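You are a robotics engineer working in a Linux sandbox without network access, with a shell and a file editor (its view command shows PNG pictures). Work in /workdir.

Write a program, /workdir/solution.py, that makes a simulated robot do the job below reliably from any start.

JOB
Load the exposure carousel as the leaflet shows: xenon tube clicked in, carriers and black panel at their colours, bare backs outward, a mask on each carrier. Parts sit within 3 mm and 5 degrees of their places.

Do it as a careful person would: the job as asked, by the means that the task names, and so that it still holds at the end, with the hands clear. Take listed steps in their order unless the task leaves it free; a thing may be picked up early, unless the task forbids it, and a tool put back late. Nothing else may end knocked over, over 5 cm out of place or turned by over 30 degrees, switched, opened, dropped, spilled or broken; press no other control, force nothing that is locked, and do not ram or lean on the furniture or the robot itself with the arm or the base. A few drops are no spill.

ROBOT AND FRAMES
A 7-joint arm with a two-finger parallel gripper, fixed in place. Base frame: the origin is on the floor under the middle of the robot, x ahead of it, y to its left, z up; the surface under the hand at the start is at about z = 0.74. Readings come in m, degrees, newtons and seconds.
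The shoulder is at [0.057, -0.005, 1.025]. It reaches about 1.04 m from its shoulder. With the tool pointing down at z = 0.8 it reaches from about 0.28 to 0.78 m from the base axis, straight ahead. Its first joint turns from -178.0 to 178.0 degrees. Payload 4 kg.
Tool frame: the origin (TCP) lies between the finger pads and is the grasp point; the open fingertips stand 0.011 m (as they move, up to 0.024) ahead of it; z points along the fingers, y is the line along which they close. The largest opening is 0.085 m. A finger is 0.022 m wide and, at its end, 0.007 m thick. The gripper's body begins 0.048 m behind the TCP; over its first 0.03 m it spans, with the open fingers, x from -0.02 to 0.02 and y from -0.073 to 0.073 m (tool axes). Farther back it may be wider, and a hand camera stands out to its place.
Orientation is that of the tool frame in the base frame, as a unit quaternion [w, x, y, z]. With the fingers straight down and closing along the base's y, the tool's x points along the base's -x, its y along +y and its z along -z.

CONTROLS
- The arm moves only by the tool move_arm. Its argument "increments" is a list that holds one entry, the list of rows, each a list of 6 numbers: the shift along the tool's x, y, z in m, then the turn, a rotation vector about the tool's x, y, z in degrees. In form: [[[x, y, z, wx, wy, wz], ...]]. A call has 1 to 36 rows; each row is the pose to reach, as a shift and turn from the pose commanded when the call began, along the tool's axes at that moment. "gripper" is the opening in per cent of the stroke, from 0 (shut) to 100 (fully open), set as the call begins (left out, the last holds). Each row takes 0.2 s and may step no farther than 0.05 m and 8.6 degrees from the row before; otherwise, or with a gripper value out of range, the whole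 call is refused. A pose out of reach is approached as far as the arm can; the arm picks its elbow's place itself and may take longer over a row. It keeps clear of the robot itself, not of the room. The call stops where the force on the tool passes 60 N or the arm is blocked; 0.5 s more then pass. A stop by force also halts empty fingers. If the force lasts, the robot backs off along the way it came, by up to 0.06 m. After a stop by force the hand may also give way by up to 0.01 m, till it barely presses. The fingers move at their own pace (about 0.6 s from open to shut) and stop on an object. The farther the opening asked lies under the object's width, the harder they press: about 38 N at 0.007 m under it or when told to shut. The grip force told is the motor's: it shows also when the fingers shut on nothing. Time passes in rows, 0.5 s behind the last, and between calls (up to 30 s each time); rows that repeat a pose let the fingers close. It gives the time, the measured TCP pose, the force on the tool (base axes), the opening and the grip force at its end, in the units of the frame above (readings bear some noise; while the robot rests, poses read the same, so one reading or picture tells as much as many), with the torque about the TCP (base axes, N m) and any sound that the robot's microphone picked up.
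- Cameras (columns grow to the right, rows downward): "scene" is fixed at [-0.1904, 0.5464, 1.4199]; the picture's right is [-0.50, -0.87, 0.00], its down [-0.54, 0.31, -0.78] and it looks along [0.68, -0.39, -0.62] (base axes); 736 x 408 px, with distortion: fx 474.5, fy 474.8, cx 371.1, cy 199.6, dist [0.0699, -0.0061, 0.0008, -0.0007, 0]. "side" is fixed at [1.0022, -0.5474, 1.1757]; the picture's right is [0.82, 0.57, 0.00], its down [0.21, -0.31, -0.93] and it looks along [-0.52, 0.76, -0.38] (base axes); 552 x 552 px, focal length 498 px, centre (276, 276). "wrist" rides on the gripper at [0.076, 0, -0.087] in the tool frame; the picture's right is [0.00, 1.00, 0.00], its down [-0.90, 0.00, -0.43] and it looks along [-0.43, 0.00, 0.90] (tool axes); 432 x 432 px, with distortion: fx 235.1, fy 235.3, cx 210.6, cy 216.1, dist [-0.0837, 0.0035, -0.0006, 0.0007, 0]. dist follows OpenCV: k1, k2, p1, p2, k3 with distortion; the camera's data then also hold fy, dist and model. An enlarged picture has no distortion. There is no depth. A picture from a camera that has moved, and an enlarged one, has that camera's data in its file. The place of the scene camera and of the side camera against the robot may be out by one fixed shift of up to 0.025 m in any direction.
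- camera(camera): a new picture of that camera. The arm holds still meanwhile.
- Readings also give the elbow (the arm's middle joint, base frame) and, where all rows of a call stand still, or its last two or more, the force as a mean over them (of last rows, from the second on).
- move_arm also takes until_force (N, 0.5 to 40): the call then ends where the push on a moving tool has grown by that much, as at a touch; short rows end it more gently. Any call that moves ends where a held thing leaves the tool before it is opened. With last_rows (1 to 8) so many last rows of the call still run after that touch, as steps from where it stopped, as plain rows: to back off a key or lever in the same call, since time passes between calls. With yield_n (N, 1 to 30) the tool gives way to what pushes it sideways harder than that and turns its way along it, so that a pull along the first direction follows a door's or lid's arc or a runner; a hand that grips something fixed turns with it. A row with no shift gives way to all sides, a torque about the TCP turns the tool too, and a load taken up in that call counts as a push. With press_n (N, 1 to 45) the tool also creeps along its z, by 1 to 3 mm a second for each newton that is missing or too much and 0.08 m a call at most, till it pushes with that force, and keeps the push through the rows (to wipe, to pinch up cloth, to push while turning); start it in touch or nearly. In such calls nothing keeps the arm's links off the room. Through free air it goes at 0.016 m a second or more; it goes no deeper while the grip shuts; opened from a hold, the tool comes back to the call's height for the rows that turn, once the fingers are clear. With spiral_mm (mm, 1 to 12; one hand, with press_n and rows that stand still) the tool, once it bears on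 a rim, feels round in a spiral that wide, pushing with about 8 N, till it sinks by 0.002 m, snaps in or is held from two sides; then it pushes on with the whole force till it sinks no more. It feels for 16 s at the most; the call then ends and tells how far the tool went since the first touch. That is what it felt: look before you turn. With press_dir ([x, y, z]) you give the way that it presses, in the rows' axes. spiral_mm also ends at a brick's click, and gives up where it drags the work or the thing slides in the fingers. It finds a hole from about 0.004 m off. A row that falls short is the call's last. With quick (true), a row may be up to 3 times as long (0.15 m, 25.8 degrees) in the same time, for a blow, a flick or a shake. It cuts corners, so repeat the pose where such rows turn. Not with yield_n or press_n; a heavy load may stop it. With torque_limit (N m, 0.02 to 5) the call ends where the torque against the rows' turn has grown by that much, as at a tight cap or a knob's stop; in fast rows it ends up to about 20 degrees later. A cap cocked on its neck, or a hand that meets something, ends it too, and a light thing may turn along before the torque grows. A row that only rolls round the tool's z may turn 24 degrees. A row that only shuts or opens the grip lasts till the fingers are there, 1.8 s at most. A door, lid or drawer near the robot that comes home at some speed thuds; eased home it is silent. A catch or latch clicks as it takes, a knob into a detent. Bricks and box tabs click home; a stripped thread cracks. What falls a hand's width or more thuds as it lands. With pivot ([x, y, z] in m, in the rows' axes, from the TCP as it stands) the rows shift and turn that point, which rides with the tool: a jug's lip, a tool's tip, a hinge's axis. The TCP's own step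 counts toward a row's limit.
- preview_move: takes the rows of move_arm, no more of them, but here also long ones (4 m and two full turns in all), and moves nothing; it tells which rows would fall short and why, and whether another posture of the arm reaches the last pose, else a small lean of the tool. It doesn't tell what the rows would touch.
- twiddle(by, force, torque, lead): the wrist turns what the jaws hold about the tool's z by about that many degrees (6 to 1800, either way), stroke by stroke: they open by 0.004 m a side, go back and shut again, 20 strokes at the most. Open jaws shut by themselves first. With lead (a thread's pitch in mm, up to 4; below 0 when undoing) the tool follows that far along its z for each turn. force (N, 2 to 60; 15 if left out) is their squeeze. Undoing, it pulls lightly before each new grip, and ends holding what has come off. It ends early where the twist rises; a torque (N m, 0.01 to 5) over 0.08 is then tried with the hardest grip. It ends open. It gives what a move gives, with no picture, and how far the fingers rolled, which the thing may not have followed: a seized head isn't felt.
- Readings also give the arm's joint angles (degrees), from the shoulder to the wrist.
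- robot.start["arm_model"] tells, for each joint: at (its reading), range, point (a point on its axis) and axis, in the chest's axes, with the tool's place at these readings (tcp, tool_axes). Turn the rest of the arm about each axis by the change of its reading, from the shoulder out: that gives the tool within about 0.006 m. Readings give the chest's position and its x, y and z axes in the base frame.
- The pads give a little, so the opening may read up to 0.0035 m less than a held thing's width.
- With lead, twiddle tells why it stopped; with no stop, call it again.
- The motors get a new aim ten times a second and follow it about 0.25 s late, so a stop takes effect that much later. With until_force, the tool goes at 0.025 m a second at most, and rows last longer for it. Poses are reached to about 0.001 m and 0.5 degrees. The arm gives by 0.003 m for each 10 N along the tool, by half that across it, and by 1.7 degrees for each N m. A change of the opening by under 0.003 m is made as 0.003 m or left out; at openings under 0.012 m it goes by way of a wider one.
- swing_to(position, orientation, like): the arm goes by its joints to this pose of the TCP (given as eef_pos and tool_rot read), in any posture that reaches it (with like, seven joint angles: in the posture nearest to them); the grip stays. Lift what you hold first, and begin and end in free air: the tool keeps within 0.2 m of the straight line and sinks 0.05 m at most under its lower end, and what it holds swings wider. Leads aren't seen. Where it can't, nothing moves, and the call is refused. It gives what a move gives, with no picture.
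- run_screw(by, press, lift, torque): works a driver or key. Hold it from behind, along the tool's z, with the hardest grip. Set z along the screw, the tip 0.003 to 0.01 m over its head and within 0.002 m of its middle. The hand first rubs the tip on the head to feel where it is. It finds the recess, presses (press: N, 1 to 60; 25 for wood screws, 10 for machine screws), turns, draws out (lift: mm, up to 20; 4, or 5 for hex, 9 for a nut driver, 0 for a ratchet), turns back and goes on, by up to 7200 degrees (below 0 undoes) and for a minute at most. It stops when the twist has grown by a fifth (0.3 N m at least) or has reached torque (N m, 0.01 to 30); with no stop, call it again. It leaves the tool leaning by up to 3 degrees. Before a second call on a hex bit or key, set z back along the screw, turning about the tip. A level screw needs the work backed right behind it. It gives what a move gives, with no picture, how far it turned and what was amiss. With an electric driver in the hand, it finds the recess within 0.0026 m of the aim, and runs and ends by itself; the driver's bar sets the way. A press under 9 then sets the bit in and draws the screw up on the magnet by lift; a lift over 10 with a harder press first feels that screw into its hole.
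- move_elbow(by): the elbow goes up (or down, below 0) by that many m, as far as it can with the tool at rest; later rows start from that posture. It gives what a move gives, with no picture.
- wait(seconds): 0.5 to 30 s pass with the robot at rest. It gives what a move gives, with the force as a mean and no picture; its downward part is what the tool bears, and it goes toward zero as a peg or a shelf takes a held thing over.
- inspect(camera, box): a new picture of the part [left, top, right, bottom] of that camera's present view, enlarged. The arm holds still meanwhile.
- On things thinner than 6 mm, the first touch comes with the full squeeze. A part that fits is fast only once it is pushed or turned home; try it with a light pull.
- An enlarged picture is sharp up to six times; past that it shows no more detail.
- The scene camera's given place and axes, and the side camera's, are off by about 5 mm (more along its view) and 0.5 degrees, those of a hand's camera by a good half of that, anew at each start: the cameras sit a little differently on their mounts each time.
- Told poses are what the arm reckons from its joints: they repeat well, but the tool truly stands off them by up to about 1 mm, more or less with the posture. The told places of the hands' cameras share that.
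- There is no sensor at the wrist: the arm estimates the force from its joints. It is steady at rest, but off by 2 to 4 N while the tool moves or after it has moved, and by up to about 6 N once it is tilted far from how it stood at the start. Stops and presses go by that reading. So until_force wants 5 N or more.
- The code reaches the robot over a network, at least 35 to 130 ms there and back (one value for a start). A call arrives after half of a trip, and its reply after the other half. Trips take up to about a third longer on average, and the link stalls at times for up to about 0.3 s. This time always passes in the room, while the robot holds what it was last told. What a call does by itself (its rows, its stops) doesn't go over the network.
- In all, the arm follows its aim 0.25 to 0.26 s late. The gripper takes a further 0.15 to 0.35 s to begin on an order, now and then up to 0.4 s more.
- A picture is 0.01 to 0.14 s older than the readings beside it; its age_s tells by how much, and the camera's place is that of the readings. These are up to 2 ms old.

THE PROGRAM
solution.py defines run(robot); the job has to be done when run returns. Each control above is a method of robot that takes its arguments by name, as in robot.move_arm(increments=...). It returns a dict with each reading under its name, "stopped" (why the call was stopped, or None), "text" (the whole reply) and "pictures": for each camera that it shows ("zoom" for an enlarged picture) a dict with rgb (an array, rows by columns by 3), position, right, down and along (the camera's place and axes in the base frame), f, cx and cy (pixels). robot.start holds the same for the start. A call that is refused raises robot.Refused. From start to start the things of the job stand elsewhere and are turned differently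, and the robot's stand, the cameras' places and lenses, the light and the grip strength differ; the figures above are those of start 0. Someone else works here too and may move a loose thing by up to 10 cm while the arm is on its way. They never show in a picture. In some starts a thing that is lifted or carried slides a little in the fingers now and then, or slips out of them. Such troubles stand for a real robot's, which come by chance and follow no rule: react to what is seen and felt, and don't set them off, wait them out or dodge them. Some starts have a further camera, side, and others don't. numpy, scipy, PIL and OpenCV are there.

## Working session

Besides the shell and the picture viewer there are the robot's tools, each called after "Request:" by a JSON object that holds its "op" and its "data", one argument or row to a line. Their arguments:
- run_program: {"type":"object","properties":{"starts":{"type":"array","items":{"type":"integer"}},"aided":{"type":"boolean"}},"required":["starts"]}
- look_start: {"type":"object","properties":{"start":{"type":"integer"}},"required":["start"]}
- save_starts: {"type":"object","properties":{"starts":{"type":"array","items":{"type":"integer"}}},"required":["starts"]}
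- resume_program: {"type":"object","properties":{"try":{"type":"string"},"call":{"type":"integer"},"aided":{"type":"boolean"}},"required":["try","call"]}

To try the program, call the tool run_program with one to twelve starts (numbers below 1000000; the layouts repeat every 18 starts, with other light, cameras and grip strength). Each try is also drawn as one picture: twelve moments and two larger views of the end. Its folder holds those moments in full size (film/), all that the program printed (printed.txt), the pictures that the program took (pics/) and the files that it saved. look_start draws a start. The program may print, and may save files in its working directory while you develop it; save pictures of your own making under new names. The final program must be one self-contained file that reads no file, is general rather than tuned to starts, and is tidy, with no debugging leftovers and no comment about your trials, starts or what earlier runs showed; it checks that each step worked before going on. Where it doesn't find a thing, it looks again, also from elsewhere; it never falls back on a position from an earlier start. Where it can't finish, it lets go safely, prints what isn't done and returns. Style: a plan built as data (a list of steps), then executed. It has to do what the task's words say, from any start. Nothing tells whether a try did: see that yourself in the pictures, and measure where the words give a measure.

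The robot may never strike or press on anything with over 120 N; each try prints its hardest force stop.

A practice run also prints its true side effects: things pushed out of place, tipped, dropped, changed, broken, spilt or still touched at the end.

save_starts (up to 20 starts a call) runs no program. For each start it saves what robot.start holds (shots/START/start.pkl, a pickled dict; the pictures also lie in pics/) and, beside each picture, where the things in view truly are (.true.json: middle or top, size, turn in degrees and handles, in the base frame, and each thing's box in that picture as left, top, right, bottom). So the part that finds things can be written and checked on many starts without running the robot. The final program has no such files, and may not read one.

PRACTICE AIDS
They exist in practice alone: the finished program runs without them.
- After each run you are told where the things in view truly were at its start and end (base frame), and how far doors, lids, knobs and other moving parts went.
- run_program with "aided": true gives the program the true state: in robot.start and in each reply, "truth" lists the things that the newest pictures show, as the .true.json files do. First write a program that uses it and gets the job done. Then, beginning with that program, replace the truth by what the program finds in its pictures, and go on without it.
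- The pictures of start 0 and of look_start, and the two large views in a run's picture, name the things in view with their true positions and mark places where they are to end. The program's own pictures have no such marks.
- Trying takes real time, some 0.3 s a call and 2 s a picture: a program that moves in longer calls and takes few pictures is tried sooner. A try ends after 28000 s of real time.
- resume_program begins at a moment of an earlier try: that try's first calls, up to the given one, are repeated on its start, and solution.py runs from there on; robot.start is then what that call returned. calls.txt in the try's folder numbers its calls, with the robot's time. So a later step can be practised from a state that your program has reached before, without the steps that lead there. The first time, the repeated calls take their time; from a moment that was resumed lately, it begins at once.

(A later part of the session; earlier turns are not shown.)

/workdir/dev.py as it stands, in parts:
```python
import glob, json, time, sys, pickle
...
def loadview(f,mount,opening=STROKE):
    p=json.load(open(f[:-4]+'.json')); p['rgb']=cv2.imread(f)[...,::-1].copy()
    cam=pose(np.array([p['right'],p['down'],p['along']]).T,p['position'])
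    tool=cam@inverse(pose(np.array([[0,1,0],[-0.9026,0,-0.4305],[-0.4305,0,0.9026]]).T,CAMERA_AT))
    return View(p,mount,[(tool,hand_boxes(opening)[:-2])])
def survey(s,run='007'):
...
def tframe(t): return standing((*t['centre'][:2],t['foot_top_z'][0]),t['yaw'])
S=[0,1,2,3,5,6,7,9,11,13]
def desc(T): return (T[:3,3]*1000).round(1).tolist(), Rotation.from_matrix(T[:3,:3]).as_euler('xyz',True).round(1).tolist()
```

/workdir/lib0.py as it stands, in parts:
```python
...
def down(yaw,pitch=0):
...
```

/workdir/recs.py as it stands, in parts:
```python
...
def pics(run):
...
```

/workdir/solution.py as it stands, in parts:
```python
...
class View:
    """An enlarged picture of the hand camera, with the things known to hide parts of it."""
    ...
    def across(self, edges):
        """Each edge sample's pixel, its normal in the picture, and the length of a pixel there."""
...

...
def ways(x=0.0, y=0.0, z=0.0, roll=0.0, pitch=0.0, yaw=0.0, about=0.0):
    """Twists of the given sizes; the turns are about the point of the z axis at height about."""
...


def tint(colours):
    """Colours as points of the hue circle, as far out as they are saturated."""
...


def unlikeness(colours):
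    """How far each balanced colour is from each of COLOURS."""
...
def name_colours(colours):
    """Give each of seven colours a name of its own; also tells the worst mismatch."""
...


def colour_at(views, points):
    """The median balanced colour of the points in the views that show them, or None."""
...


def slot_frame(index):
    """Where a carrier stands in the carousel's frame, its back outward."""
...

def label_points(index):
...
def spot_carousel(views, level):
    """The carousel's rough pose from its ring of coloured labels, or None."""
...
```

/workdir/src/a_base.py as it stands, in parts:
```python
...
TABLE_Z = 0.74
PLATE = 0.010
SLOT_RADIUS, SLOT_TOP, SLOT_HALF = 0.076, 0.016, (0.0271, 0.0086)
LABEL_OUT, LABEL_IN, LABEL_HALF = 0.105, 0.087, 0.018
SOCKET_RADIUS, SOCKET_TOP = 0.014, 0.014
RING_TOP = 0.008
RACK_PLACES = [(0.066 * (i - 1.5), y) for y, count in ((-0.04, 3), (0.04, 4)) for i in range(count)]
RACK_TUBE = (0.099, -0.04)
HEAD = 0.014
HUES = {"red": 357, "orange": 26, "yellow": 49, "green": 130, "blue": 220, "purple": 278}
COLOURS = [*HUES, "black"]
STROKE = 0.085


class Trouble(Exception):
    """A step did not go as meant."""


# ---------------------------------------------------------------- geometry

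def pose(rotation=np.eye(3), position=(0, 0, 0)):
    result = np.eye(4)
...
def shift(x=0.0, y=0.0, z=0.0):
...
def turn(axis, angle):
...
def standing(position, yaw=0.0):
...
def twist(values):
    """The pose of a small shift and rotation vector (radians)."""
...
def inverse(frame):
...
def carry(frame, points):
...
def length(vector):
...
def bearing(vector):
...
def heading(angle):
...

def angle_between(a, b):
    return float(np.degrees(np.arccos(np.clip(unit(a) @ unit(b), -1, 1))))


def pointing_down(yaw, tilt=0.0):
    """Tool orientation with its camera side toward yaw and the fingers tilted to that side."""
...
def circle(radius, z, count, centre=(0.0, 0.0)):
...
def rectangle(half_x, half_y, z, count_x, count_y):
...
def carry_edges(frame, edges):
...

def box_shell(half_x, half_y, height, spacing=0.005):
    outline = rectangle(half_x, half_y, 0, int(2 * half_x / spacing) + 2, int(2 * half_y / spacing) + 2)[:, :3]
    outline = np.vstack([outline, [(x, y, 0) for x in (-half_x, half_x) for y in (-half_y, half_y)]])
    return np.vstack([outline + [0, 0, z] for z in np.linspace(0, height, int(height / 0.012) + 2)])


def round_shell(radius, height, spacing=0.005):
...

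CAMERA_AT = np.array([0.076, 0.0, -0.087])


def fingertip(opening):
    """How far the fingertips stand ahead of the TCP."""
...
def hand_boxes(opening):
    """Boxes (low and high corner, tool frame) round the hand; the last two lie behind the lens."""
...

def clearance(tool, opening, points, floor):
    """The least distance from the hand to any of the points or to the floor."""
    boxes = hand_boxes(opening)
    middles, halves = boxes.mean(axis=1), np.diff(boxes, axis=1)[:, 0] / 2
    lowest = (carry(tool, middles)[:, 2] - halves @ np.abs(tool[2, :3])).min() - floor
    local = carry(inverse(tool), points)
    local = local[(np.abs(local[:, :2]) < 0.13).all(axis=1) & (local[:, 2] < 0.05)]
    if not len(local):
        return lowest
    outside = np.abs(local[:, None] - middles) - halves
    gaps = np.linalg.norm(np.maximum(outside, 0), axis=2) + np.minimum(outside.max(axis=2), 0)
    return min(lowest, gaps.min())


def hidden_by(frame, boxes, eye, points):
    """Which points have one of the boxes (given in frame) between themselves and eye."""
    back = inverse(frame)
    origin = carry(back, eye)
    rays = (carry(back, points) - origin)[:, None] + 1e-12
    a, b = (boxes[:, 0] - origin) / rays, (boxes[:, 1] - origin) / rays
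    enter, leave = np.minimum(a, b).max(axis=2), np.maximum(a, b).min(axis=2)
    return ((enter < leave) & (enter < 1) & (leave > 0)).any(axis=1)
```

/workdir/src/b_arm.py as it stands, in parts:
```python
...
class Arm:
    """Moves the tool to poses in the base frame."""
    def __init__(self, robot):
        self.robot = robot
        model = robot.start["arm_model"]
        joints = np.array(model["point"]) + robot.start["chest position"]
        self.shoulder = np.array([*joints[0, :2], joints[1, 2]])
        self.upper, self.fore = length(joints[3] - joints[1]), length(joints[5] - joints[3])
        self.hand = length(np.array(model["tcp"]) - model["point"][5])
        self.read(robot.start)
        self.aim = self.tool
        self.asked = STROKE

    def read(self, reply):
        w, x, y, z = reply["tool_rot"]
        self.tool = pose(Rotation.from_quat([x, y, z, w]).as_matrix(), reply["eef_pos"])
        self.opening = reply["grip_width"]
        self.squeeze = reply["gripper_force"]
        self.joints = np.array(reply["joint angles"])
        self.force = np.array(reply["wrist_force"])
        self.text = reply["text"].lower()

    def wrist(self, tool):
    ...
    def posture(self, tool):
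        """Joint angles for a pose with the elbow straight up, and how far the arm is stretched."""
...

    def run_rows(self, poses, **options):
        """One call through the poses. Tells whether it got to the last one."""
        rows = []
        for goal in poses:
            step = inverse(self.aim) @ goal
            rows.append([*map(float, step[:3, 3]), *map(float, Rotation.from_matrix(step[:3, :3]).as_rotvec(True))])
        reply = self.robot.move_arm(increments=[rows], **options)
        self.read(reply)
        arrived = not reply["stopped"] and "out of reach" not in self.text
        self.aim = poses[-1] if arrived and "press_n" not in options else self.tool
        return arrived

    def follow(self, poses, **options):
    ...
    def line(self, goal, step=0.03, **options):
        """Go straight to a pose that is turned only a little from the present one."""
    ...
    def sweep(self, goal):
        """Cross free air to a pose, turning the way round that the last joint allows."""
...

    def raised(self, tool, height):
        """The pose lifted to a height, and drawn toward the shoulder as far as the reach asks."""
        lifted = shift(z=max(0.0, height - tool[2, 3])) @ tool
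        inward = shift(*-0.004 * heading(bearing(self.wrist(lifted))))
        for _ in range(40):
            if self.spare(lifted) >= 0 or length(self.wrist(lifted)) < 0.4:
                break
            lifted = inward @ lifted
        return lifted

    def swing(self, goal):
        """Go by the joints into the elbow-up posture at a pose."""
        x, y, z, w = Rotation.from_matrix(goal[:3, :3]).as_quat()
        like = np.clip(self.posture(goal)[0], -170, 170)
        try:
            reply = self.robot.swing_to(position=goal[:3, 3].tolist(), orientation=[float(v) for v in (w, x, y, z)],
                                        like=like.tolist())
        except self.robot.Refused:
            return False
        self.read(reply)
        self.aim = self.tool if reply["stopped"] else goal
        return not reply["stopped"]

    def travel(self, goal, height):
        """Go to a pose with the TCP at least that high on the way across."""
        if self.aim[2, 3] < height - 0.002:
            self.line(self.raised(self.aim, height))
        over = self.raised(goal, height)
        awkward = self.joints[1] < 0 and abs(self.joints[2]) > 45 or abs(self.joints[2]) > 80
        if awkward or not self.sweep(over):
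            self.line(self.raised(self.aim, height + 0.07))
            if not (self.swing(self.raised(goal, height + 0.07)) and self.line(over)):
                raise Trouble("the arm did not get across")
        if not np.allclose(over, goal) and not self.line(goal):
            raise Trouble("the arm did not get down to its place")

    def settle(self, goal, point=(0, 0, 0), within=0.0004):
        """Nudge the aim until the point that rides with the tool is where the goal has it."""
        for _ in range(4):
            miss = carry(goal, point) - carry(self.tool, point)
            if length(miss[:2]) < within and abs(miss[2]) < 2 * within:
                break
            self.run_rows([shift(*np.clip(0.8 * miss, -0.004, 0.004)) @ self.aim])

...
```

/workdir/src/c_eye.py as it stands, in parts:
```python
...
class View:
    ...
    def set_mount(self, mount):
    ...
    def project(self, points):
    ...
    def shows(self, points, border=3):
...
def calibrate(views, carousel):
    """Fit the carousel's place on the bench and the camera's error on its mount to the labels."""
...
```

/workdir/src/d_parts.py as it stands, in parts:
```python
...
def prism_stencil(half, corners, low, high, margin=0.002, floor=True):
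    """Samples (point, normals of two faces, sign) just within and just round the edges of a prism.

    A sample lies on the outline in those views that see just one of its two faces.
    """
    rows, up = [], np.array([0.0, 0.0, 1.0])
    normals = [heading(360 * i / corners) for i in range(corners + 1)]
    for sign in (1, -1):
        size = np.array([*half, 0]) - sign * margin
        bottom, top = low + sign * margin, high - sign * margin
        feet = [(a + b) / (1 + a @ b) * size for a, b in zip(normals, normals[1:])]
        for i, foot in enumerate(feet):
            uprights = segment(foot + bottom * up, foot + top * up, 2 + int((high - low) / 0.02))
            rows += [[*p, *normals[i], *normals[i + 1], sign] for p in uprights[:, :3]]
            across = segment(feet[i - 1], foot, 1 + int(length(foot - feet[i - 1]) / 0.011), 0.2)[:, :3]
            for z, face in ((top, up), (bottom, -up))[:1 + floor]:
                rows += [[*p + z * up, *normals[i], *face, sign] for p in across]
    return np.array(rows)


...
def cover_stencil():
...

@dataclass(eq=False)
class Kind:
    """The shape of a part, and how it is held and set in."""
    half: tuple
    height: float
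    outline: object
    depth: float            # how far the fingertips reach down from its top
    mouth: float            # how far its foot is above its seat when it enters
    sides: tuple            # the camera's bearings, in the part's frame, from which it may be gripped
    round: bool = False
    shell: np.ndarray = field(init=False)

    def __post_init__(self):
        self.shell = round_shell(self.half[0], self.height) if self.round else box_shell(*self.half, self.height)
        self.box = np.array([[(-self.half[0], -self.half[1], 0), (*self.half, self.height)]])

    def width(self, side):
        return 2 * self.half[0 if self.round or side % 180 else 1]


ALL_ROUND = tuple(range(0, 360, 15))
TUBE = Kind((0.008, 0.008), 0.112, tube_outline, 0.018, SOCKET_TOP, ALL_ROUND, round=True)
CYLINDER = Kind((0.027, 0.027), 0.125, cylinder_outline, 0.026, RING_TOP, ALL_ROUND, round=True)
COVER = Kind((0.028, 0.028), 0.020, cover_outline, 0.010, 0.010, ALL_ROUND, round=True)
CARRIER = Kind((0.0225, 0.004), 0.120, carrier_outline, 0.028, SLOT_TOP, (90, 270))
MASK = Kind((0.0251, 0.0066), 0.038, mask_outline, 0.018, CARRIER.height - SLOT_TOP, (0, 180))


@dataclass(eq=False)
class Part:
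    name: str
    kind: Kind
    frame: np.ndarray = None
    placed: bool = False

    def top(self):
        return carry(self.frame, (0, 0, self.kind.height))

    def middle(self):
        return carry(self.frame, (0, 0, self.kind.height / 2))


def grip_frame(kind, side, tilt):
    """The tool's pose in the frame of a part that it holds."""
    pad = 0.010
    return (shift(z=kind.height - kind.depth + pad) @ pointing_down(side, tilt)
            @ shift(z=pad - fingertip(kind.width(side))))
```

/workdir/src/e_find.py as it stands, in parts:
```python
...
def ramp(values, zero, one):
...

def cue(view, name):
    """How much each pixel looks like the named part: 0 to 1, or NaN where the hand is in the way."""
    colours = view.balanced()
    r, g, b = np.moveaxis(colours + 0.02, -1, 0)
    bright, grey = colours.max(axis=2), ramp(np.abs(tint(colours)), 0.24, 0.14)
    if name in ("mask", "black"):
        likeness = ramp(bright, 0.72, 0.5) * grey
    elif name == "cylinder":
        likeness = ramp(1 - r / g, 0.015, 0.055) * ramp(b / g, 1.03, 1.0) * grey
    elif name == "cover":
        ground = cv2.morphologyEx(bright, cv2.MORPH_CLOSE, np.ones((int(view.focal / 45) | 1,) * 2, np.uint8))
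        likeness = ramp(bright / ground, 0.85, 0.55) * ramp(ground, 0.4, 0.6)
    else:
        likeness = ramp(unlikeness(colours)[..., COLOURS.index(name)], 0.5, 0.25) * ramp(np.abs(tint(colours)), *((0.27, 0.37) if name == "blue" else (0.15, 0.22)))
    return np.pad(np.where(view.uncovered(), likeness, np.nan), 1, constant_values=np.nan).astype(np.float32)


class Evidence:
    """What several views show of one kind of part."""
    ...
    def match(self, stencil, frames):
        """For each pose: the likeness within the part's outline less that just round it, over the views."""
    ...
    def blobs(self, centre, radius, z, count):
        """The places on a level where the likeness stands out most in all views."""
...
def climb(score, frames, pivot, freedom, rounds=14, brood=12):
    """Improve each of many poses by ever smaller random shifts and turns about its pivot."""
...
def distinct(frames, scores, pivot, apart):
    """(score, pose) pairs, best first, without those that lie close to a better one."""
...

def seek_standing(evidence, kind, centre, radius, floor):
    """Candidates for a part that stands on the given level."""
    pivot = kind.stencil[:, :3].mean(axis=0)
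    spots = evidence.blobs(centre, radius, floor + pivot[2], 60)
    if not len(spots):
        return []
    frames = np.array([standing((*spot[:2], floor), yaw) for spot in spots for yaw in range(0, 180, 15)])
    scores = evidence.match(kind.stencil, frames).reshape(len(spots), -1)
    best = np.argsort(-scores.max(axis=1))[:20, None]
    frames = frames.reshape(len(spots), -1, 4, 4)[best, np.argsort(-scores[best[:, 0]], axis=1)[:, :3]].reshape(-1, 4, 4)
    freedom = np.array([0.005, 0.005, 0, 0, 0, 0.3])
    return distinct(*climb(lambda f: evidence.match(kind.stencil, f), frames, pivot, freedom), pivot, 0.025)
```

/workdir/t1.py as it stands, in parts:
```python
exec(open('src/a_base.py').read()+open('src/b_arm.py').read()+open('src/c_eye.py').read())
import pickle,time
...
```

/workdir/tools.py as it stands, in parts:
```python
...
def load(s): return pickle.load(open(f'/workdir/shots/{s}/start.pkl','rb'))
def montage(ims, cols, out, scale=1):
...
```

View /workdir/m1.png

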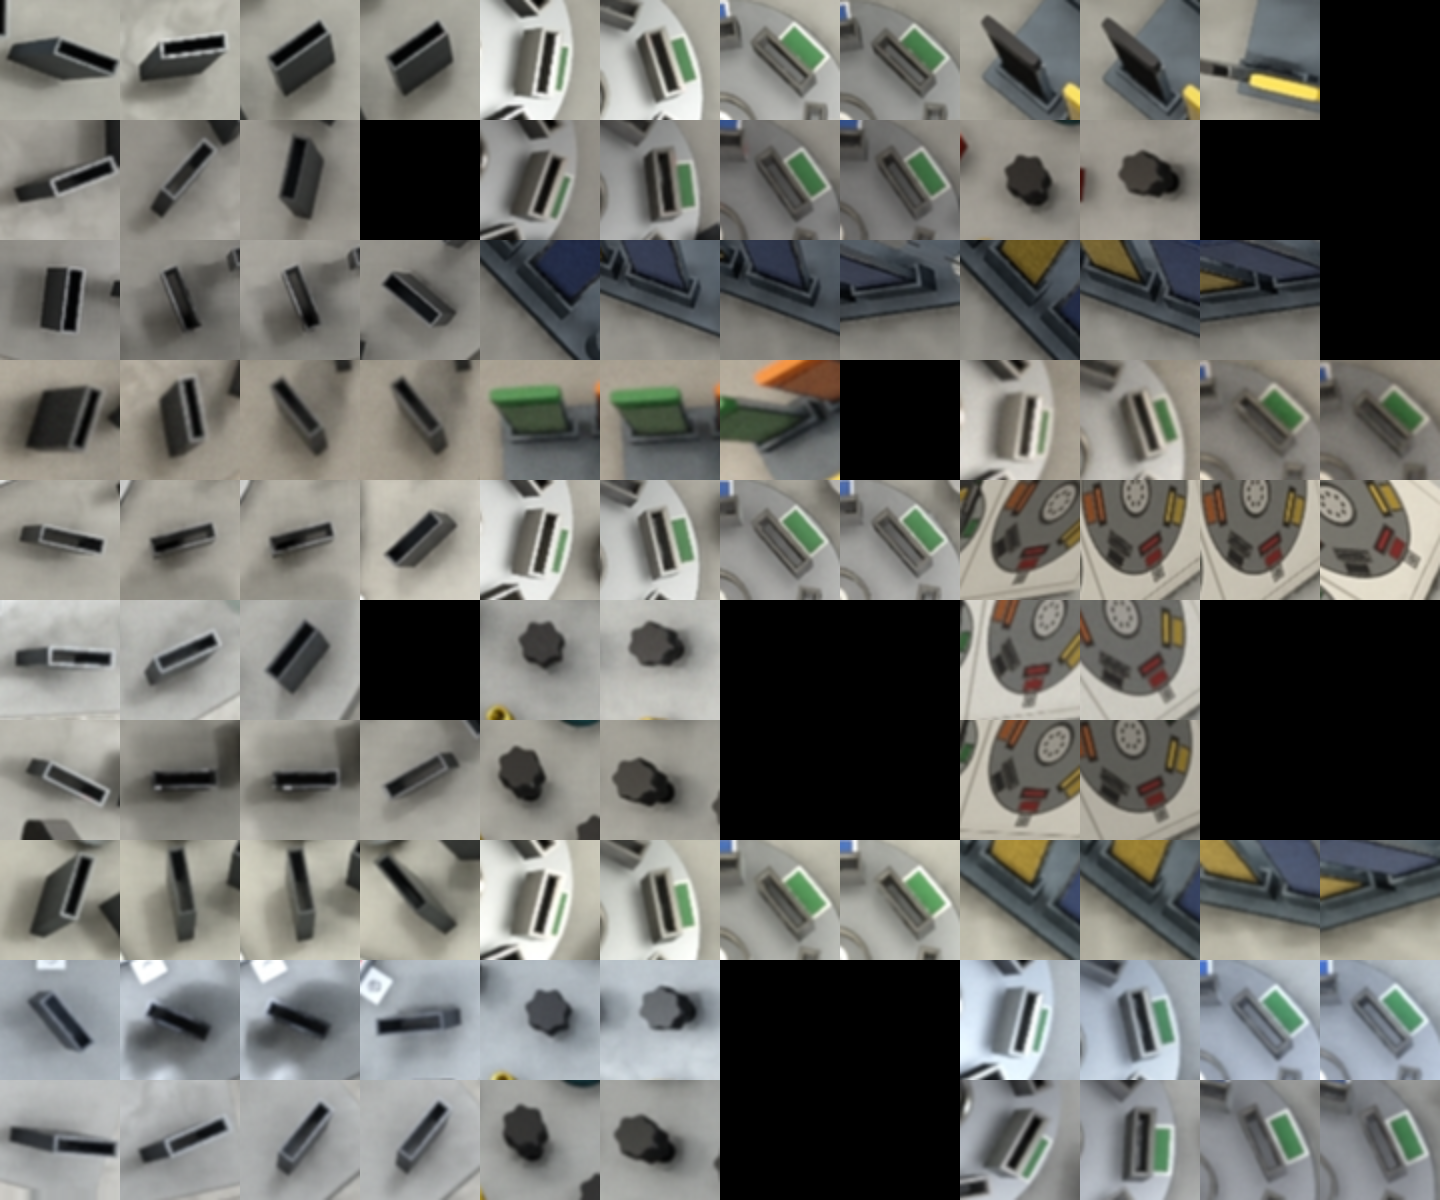

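```bash
cd /workdir; python3 - <<'E'
s=open('src/e_find.py').read()
s=s.replace('''        likeness = ramp(bright, 0.72, 0.5) * grey
''','''        likeness = ramp(bright / np.minimum(surround(bright, view.focal / 10), 1), 0.75, 0.5) * grey
''').replace('''        ground = cv2.morphologyEx(bright, cv2.MORPH_CLOSE, np.ones((int(view.focal / 45) | 1,) * 2, np.uint8))
''','''        ground = surround(bright, view.focal / 45)
''').replace('''def cue(view''','''def surround(bright, size):
    """The brightness with all dark spots under that many pixels filled in."""
    return cv2.morphologyEx(bright, cv2.MORPH_CLOSE, np.ones((int(size) | 1,) * 2, np.uint8)) + 0.01


def cue(view''')
open('src/e_find.py','w').write(s)
E
cat > t7.py <<'E'
from t5 import *
for s in S:
    V,car,T=survey(s); d=f'runs/007_start{s}'
    W=[loadview(f,np.eye(4)) for n,t,f,r in pics(d) if t=='calib']
    for name,views in (('calib',W),('all',W+[v for v in V if v.shows(car[None,:3,3])[0]])):
        c,m,ag=calibrate(views,car)
        for v in V: v.set_mount(m)
        C=seek_standing(Evidence(V,'mask'),MASK,car[:3,3],0.55,.74); TT=[t for t in T if 'mask' in t['name']]
        E=np.array([min((f[:2,3]-t['centre'][:2] for t in TT),key=length) for sc,f in C]); ok=np.linalg.norm(E,axis=1)<0.015
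        sc=np.array([c[0] for c in C])
        print(s,name,desc(c)[0],desc(m),round(ag,3),'err',(E[ok].mean(0)*1000).round(1),(E[ok].std(0)*1000).round(1),'score',ok.sum(),sc[ok].min().round(2),sc[~ok].max().round(2))
E
python3 t7.py
```

```text
0 calib [582.6, 229.9, 750.0] ([0.5, -1.0, -2.2], [-0.4, -0.2, -0.3]) 0.998 err [-1.7  1.6] [0.9 0.2] score 6 0.76 0.53
0 all [582.6, 229.9, 750.0] ([-0.3, -0.8, -2.3], [-0.3, -0.1, -0.1]) 0.819 err [-1.9  0.7] [0.9 0.5] score 6 0.78 0.51
1 calib [547.2, 336.3, 750.0] ([2.3, 0.2, -1.0], [0.1, 0.0, 0.0]) 0.998 err [-4.2  1. ] [3.4 1.5] score 6 0.54 0.5
1 all [547.2, 336.3, 750.0] ([2.2, 0.0, -1.1], [0.0, 0.1, -0.0]) 0.768 err [-4.3  1.3] [3.4 1.3] score 6 0.55 0.49
2 calib [478.1, 407.0, 750.0] ([0.6, -4.3, -2.5], [-0.3, 0.0, -0.0]) 0.994 err [-0.2  1.3] [0.9 0.4] score 6 0.67 0.52
2 all [478.1, 407.1, 750.0] ([0.1, -4.8, -2.5], [-0.4, 0.1, -0.1]) 0.826 err [-0.1  1. ] [0.9 0.4] score 6 0.69 0.5
3 calib [582.5, 229.4, 750.0] ([0.5, 0.1, -3.5], [0.1, -0.1, 0.1]) 0.992 err [-3.4 -0.3] [1.2 0.5] score 6 0.76 0.49
3 all [582.6, 229.4, 750.0] ([0.7, -0.5, -3.6], [0.0, -0.1, -0.1]) 0.735 err [-3.9  0.6] [1.8 0.9] score 6 0.74 0.49
5 calib [548.5, 264.8, 750.0] ([0.0, -4.3, -4.9], [0.2, -0.2, -0.3]) 0.997 err [-1.1  0.5] [0.8 0.7] score 6 0.71 0.52
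5 all [548.5, 264.8, 750.0] ([-0.4, -4.2, -5.0], [0.2, -0.2, -0.2]) 0.803 err [-1.   0.1] [0.8 0.8] score 6 0.71 0.52
6 calib [616.8, 264.6, 750.0] ([1.7, -0.7, 4.9], [0.4, 0.6, -0.0]) 0.981 err [-5.4 -0.1] [1.3 0.6] score 6 0.76 0.47
6 all [616.8, 264.7, 750.0] ([1.3, -0.1, 4.8], [0.5, 0.6, -0.0]) 0.82 err [-4.5  0. ] [1.1 0.8] score 6 0.75 0.47
7 calib [441.4, 371.4, 750.0] ([0.2, 0.2, 1.3], [-0.1, 0.2, 0.1]) 0.994 err [-2.5  1. ] [0.6 0.5] score 6 0.55 0.48
7 all [441.4, 371.3, 750.0] ([0.2, 0.6, 1.2], [-0.1, 0.2, 0.1]) 0.791 err [-3.1  1.1] [2.7 1. ] score 6 0.54 0.49
9 calib [582.9, 300.7, 750.0] ([1.5, 0.2, -3.2], [-0.2, 0.0, -0.1]) 0.998 err [-1.6  1.4] [0.7 0.9] score 6 0.73 0.48
9 all [582.9, 300.8, 750.0] ([0.6, 0.3, -3.1], [-0.1, 0.2, -0.0]) 0.793 err [-1.2  0.6] [0.3 0.4] score 6 0.75 0.48
11 calib [548.8, 264.7, 750.0] ([0.9, -2.2, 4.5], [0.0, 0.1, 0.1]) 0.987 err [-0.4  0.6] [2.  0.9] score 6 0.72 0.47
11 all [548.9, 264.7, 750.0] ([0.6, -2.6, 4.6], [-0.1, 0.1, 0.1]) 0.767 err [-0.3  0.3] [1.1 0.8] score 6 0.73 0.48
13 calib [477.5, 405.9, 750.0] ([2.6, 0.6, 0.4], [0.0, 0.1, -0.1]) 0.993 err [-0.5 -0.1] [0.9 0.9] score 6 0.7 0.48
13 all [477.5, 406.0, 750.0] ([2.3, 0.4, 0.4], [-0.0, 0.1, -0.1]) 0.76 err [-0.6 -0.4] [0.7 0.7] score 6 0.7 0.49
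```

```bash
cd /workdir; python3 - <<'E'
s=open('src/e_find.py').read()
s=s.replace('surround(bright, view.focal / 10)','surround(bright, 0.075 * scale)').replace('surround(bright, view.focal / 45)','surround(bright, 0.011 * scale)')
s=s.replace('''    if name in ("mask", "black"):''','''    scale = view.focal / (view.eye[2] - TABLE_Z)
    if name in ("mask", "black"):''')
open('src/e_find.py','w').write(s)
E
python3 t6.py | cut -c1-150 | sed 's/np.float64//g'
```

```text
0 [0.842 0.824 0.801 0.792 0.772 0.754] [3. 2. 3. 2. 2. 3.] [((0.5), 0.08), ((0.48), 0.42), ((0.45), 0.33), ((
1 [0.828 0.82  0.78  0.77  0.743 0.537] [ 2.  3.  3.  4.  3. 11.] [((0.49), 0.08), ((0.47), 0.08), ((0.46), 0.35), (np.f
2 [0.928 0.81  0.769 0.727 0.707 0.624] [2. 2. 1. 2. 1. 2.] [((0.51), 0.33), ((0.49), 0.08), ((0.47), 0.61), (
3 [0.852 0.825 0.808 0.782 0.76  0.707] [5. 5. 2. 3. 4. 6.] [((0.49), 0.45), ((0.46), 0.32), ((0.44), 0.08), (
5 [0.871 0.814 0.802 0.76  0.75  0.705] [1. 2. 2. 1. 2. 1.] [((0.5), 0.31), ((0.46), 0.08), ((0.45), 0.45), ((
6 [0.836 0.813 0.8   0.793 0.793 0.735] [8. 5. 4. 6. 6. 5.] [((0.47), 0.37), ((0.47), 0.44), ((0.46), 0.55), (
7 [0.793 0.752 0.742 0.658 0.629 0.514] [3. 2. 7. 2. 2. 3.] [((0.47), 0.54), ((0.46), 0.29), ((0.44), 0.63), (
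9 [0.784 0.769 0.729 0.714 0.713 0.708] [2. 3. 2. 2. 3. 3.] [((0.54), 0.45), ((0.49), 0.08), ((0.47), 0.08), (
11 [0.88  0.866 0.861 0.857 0.815 0.597] [0. 1. 2. 1. 2. 1.] [((0.53), 0.33), ((0.46), 0.31), ((0.45), 0.43), (np.float6
13 [0.855 0.825 0.816 0.792 0.719 0.518] [ 1.  0.  1.  1.  1. 13.] [((0.48), 0.61), ((0.48), 0.54), ((0.48), 0.08), (np.
```

```bash
cd /workdir; cat > t8.py <<'E'
from t5 import *
for s in (1,13,7):
    V,car,T=survey(s); E=Evidence(V,'mask'); TT=[t for t in T if 'mask' in t['name']]
    F=np.array([tframe(t) for t in TT]); sp=E.blobs(car[:3,3],.55,.759,60)
    F2,sc=climb(lambda f:E.match(MASK.stencil,f),F.copy(),np.array([0,0,.019]),np.array([.002,.002,0,0,0,.1]))
    print(s,E.match(MASK.stencil,F),sc,[(int(np.linalg.norm(sp[:,:2]-f[:2,3],axis=1).argmin()),round(np.linalg.norm(sp[:,:2]-f[:2,3],axis=1).min()*1000)) for f in F])
E
python3 t8.py
```

```text
1 [0.635 0.556 0.518 0.671 0.709 0.623] [0.82  0.784 0.696 0.743 0.829 0.771] [(10, 6), (3, 5), (22, 21), (0, 9), (4, 6), (5, 10)]
13 [0.701 0.788 0.605 0.813 0.819 0.726] [0.728 0.815 0.725 0.855 0.83  0.793] [(8, 4), (3, 7), (19, 20), (0, 0), (4, 3), (16, 9)]
7 [0.529 0.38  0.561 0.555 0.627 0.821] [0.634 0.522 0.751 0.663 0.811 0.864] [(8, 4), (9, 5), (5, 7), (3, 10), (22, 12), (11, 20)]
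```

```bash
cd /workdir; cat > t9.py <<'E'
from dev import *
def rackframe(T):
    P={t['name'].split()[0]:np.array(t['centre'][:2]) for t in T}
    names=['black','yellow','blue','green','orange','red','purple']
    a=np.array([complex(*P[n]) for n in names]); b=np.array([complex(*p) for p in RACK_PLACES])
    (c,r),*_=np.linalg.lstsq(np.c_[np.ones(7),b],a,rcond=None); return standing((c.real,c.imag,0.75),np.degrees(np.angle(r)))
if __name__=='__main__':
    V,car,T=survey(13); R=rackframe(T); ims=[]
    def rect(v,R,z,x0,x1,y0,y1,px):
        g=np.stack(np.meshgrid(np.arange(x0,x1,px),np.arange(y1,y0,-px),[z]),-1)[:,:,0]; u=v.project(carry(R,g)).astype(np.float32)
        im=cv2.remap(v.rgb[...,::-1].copy(),u[...,0],u[...,1],cv2.INTER_CUBIC)
        for x in np.arange(-.16,.17,.02): cv2.line(im,(int((x-x0)/px),0),(int((x-x0)/px),8),(0,0,255))
        for y in np.arange(-.08,.09,.02): cv2.line(im,(0,int((y1-y)/px)),(8,int((y1-y)/px)),(0,0,255))
        return im
    ims.append(rect(V[2],R,0,-.16,.16,-.08,.08,.00025))
    P=pics('runs/006_start4'); T4=json.loads(open('runs/006_start4/rec.jsonl').readlines()[3])['truth']
    T4=[t for n,_,f,r in P[:6] for t in r['truth']]; R4=rackframe(T4); m=twist(np.array([-.0008,.0018,-.0032,0,0,0]))
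    g=lambda tag:[loadview(f,m) for n,t,f,r in P if t==tag][0]
    ims.append(np.hstack([rect(g('over yellow specimen carrier'),R4,0.016,-.16,0,-.08,.08,.00025)[:640,:640],rect(g('over xenon tube'),R4,0.014,0,.16,-.08,.08,.00025)[:640,:640]]))
    montage(ims,1,'m1.png')
E
python3 t9.py
```

```text
(no output)
```

View /workdir/m1.png

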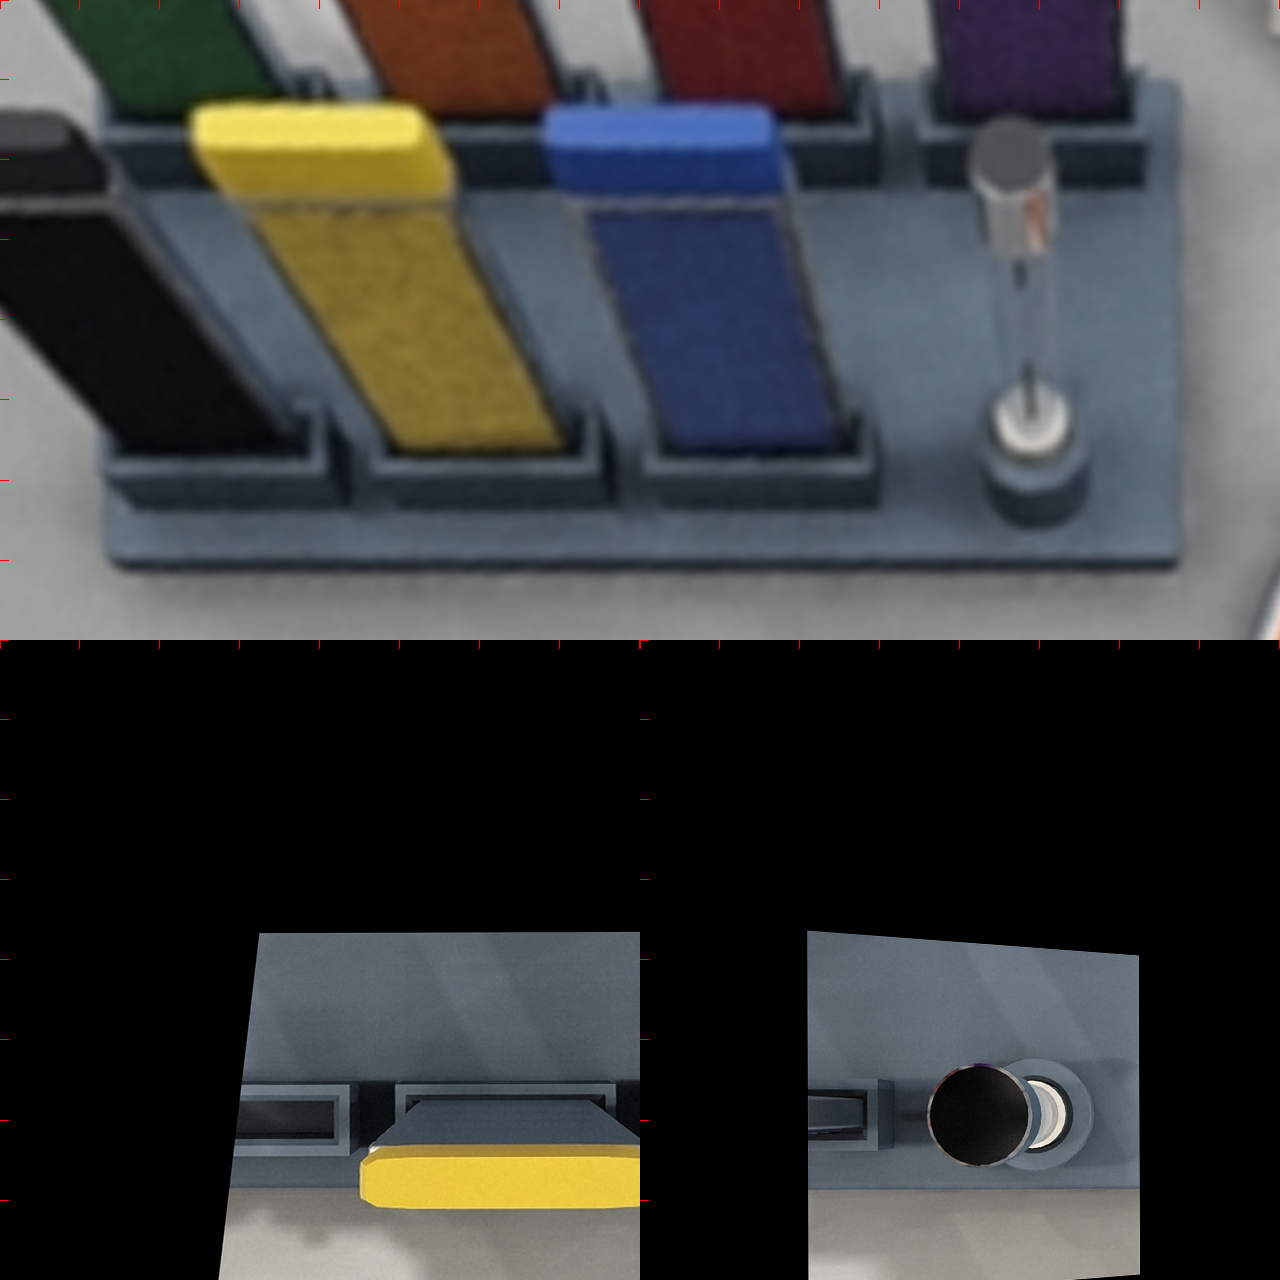

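```bash
cd /workdir; python3 - <<'E'
import re
s=open('src/a_base.py').read()
s=s.replace('''PLATE = 0.010
''','''PLATE, PLATE_RADIUS = 0.010, 0.113
''').replace('''RACK_TUBE = (0.099, -0.04)
''','''RACK_TUBE, RACK_HALF = (0.099, -0.04), (0.135, 0.060)
''').replace('''STROKE = 0.085
''','''STROKE = 0.085
TRAVEL_Z = TABLE_Z + 0.190      # the empty hand clears the loaded carousel
CARRY_Z = TABLE_Z + 0.160       # and so does the lowest point of a carried part
UP = np.array([0.0, 0.0, 1.0])
''').replace('''    """A step did not go as meant."""
''','''    """A step did not go as meant."""


class Slipped(Trouble):
    """The held part left the fingers."""
''')
a=s.index('def clearance'); b=s.index('def hidden_by')
s=s[:a]+'''def lowest(tool, opening):
    """The height of the hand's lowest point."""
    boxes = hand_boxes(opening)
    return (carry(tool, boxes.mean(axis=1))[:, 2] - np.diff(boxes, axis=1)[:, 0] / 2 @ np.abs(tool[2, :3])).min()


def clearance(tool, opening, points):
    """The least distance from the hand to any of the points."""
    boxes = hand_boxes(opening)
    local = carry(inverse(tool), points)
    local = local[((local > (-0.07, -0.083, -0.26)) & (local < (0.115, 0.083, 0.035))).all(axis=1)]
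    outside = np.abs(local[:, None] - boxes.mean(axis=1)) - np.diff(boxes, axis=1)[:, 0] / 2
    gaps = np.linalg.norm(np.maximum(outside, 0), axis=2) + np.minimum(outside.max(axis=2), 0)
    return gaps.min(initial=0.01)


'''+s[b:]
s=s.replace('''CAMERA_AT = np.array([0.076, 0.0, -0.087])
''','''CAMERA_AT = np.array([0.076, 0.0, -0.087])
CAMERA_AXES = np.array([[0.0, 1.0, 0.0], [-0.9026, 0.0, -0.4305], [-0.4305, 0.0, 0.9026]])
''')
s=s.replace('''def box_shell(''','''def lattice(half_x, half_y, spacing):
    """Points that fill a level rectangle."""
    ticks = [np.linspace(-half, half, int(2 * half / spacing) + 2) for half in (half_x, half_y)]
    return np.array(list(product(*ticks, [0.0])))


def box_shell(''')
s=s.replace('''def angle_between(''','''def on_plane(points):
    """The points' places on the bench as complex numbers."""
    return np.asarray(points)[..., 0] + 1j * np.asarray(points)[..., 1]


def angle_between(''')
open('src/a_base.py','w').write(s)

s=open('src/b_arm.py').read()
s=s.replace('''        self.read(robot.start)
        self.aim = self.tool
        self.asked = STROKE
''','''        self.holding, self.sounds = False, ""
        self.read(robot.start)
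        self.aim = self.tool
''')
s=s.replace('''        self.opening = reply["grip_width"]
        self.squeeze = reply["gripper_force"]
        self.joints = np.array(reply["joint angles"])
        self.force = np.array(reply["wrist_force"])
        self.text = reply["text"].lower()
''','''        self.opening, self.squeeze = reply["grip_width"], reply["gripper_force"]
        self.joints = np.array(reply["joint angles"])
        self.sounds += str(reply.get("heard") or "")
        self.text = reply["text"].lower()
        if self.holding and (self.squeeze < 3 or "left the tool" in self.text):
            self.holding, self.aim = False, self.tool
            raise Slipped("it slipped out of the fingers")
''')
s=s.replace('''    def run_rows(self''','''    def strain(self, tool):
        """A cost that grows as a pose nears the limits of the arm."""
        spare = self.spare(tool)
        if spare < -0.002:
            return np.inf
        return max(0.0, 0.03 - spare) * 100 + max(0.0, abs(self.posture(tool)[0][6]) - 120) / 15

    def run_rows(self''')
a=s.index('    def raised'); b=s.index('    def swing')
s=s[:a]+'''    def raised(self, tool, height):
        """The pose lifted to a height, and drawn toward the shoulder as far as the reach asks."""
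        lifted = shift(z=max(0.0, height - tool[2, 3])) @ tool
        inward = shift(*-0.003 * heading(bearing(self.wrist(lifted))))
        for _ in range(70):
            if self.spare(lifted) >= -0.002 or length(self.wrist(lifted)) < 0.4:
                break
            lifted = inward @ lifted
        return lifted

    def column(self, tool, height):
        """The way up from a pose to a height: straight, as far as the reach allows."""
        step = 0.015 if self.holding else 0.025
        return [self.raised(tool, z) for z in np.linspace(tool[2, 3], height, int(np.ceil((height - tool[2, 3]) / step)) + 1)]

    def rise(self, height):
        if self.aim[2, 3] < height - 0.002:
            self.follow(self.column(self.aim, height)[1:])

'''+s[b:]
a=s.index('    def travel'); b=s.index('    def settle')
s=s[:a]+'''    def travel(self, goal, height=TRAVEL_Z):
        """Go to a pose with the TCP at least that high on the way across."""
        self.rise(height)
        way = self.column(goal, max(height, goal[2, 3]))[::-1]
        awkward = self.joints[1] < 0 and abs(self.joints[2]) > 45 or abs(self.joints[2]) > 80
        if awkward or not self.sweep(way[0]):
            self.rise(height + 0.07)
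            if not (self.swing(self.raised(goal, height + 0.07)) and self.line(way[0])):
                raise Trouble("the arm did not get across")
        if not self.follow(way[1:]):
            raise Trouble("the arm did not get down to its place")

'''+s[b:]
a=s.index('    def grip')
s=s[:a]+'''    def open(self, opening):
        """Set the fingers and wait for them."""
        self.holding = False
        self.run_rows([self.aim], gripper=100 * float(np.clip(opening / STROKE, 0, 1)))

    def close_on(self, width):
        """Grip a thing of that width. Tells whether it is there."""
        self.open(width - 0.008)
        self.run_rows([self.aim] * 2)
        self.holding = self.squeeze > 8 and abs(self.opening - width) < 0.004
        return self.holding

'''
open('src/b_arm.py','w').write(s)

s=open('src/d_parts.py').read()
a=s.index('@dataclass(eq=False)\nclass Kind')
s=s[:a]+'''@dataclass(eq=False)
class Kind:
    """The shape of a part, how it is recognised and how it may be held."""
    half: tuple
    height: float
    outline: object
    stencil: np.ndarray
    depth: float            # how far the fingertips reach down from its top
    sides: dict             # bearings of the camera, in the part's frame, for a grip, and their costs
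    round: bool = False
    reversible: bool = False

    def __post_init__(self):
        self.shell = round_shell(self.half[0], self.height) if self.round else box_shell(*self.half, self.height)
        self.box = np.array([[(-self.half[0], -self.half[1], 0), (*self.half, self.height)]])
        self.pivot = self.stencil[:, :3].mean(axis=0)
        self.flips = [np.eye(4), shift(z=self.height) @ turn("x", 180)][:1 + self.reversible]

    def width(self, side):
        return 2 * self.half[0 if self.round or side % 180 else 1]


ALL_ROUND = dict.fromkeys(range(0, 360, 30), 0)
TUBE = Kind((0.008, 0.008), 0.112, tube_outline, prism_stencil((0.008, 0.008), 8, 0, 0.112), 0.018, ALL_ROUND, round=True)
CYLINDER = Kind((0.027, 0.027), 0.125, cylinder_outline, prism_stencil((0.027, 0.027), 12, 0, 0.125), 0.026, ALL_ROUND,
                round=True, reversible=True)
COVER = Kind((0.028, 0.028), 0.020, cover_outline, cover_stencil(), 0.010, ALL_ROUND, round=True)
CARRIER = Kind((0.0225, 0.004), 0.120, carrier_outline, prism_stencil((0.0225, 0.004), 4, 0.120 - HEAD, 0.120, floor=False),
               0.028, {90: 0, 270: 2, 0: 10, 180: 10})
MASK = Kind((0.0251, 0.0066), 0.038, mask_outline, prism_stencil((0.0251, 0.0066), 4, 0, 0.038), 0.020,
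            {0: 0, 180: 0, 90: 2, 270: 2}, reversible=True)
KINDS = {"tube": TUBE, "cylinder": CYLINDER, "cover": COVER, "mask": MASK, **dict.fromkeys(COLOURS, CARRIER)}
PAD = 0.010                     # from the spot that is gripped to the fingertips


@dataclass(eq=False)
class Part:
    name: str
    frame: np.ndarray = None    # None while its place is not known
    placed: bool = False

    @property
    def kind(self):
        return KINDS[self.name]

    def middle(self):
        return carry(self.frame, (0, 0, self.kind.height / 2))

    def shell(self):
        return carry(self.frame, self.kind.shell)

    def upright(self):
        return abs(self.frame[2, 2]) > 0.995


def grip_frame(kind, side, tilt):
    """The tool's pose in the frame of a part that it holds."""
    return shift(z=kind.height - kind.depth + PAD) @ pointing_down(side, tilt) @ shift(z=PAD - fingertip(kind.width(side)))


def shows_fabric(views, part):
    """Whether the face of a carrier that looks toward the first view is the one with the fabric."""
    side = np.sign(carry(inverse(part.frame), views[0].eye)[1])
    spots = [carry(part.frame, [(x, 0.004 * side, z + step) for step in (-0.003, 0, 0.003)])
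             for x in (-0.011, 0.011) for z in (0.06, 0.078, 0.096)]
    colours = [colour for view in views for colour in (colour_at([view], points) for points in spots) if colour is not None]
    if not colours:
        return None
    colours = np.array(colours)
    if part.name == "black":
        return np.percentile(colours.mean(axis=1), 80) < 0.33
    alike = (unlikeness(colours)[:, COLOURS.index(part.name)] < 0.5) & (np.abs(tint(colours)) > 0.2)
    return alike.mean() > 0.75

'''
s=s.replace('rows, up = [], np.array([0.0, 0.0, 1.0])','rows = []').replace('* up','* UP').replace('((top, up), (bottom, -up))','((top, UP), (bottom, -UP))')
open('src/d_parts.py','w').write(s)

s=open('src/e_find.py').read()
a=s.index('def seek_standing')
s=s[:a]+'''SLIDE = np.array([0.005, 0.005, 0, 0, 0, 0.3])
TUMBLE = np.array([0.004, 0.004, 0.004, 0.25, 0.25, 0.25])


def seek_standing(evidence, kind, centre, radius, floor):
    """Candidates for a part that stands on the given level."""
    spots = evidence.blobs(centre, radius, floor + kind.pivot[2], 60)
    if not len(spots):
        return []
    ways_to_stand = np.array([turn("z", yaw) @ shift(x) for yaw in range(0, 180, 15) for x in (-0.014, 0, 0.014)])
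    frames = np.array([shift(*spot[:2], floor) @ ways_to_stand for spot in spots])
    scores = np.array([evidence.match(kind.stencil, row) for row in frames])
    best = np.argsort(-scores.max(axis=1))[:20, None]
    frames = frames[best, np.argsort(-scores[best[:, 0]], axis=1)[:, :3]].reshape(-1, 4, 4)
    return distinct(*climb(lambda f: evidence.match(kind.stencil, f), frames, kind.pivot, SLIDE), kind.pivot, 0.025)


def seek_fallen(evidence, kind, centre, radius):
    return []


def fit_rack(carriers):
    """The rack's pose from carriers that stand in it, or None."""
    found, places = on_plane([frame[:3, 3] for frame in carriers]), on_plane(RACK_PLACES)
    best, most = None, 3
    for frame, place, flip in product(carriers, places, (1, -1)):
        spin = flip * on_plane(frame[:3, 0])
        gaps = np.abs(on_plane(frame[:3, 3]) + spin * (places - place) - found[:, None])
        hit = gaps.min(axis=1) < 0.022
        if hit.sum() > most:
            (centre, spin), *_ = np.linalg.lstsq(np.vander(places[gaps.argmin(axis=1)[hit]], 2, True), found[hit], rcond=None)
            best, most = standing((centre.real, centre.imag, TABLE_Z + PLATE), np.degrees(np.angle(spin))), hit.sum()
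    return best

'''
open('src/e_find.py','w').write(s)
E
cat > src/f_bench.py <<'E'

# ---------------------------------------------------------------- what is where, and how to move it

@dataclass
class Step:
    """One part goes to its seat."""
    part: str
    slot: str = None            # the colour of its slot; None is the centre
    seat: float = 0.0           # the height of its foot over the plate at the end
    mouth: float = 0.0          # and where it enters its guide

    def __str__(self):
        return f"{self.part} to the {self.slot} slot" if self.slot else f"{self.part} to the centre"


@dataclass(eq=False)
class Place:
    """A pose in which a part may be put down."""
    frame: np.ndarray
    cost: float = 0.0
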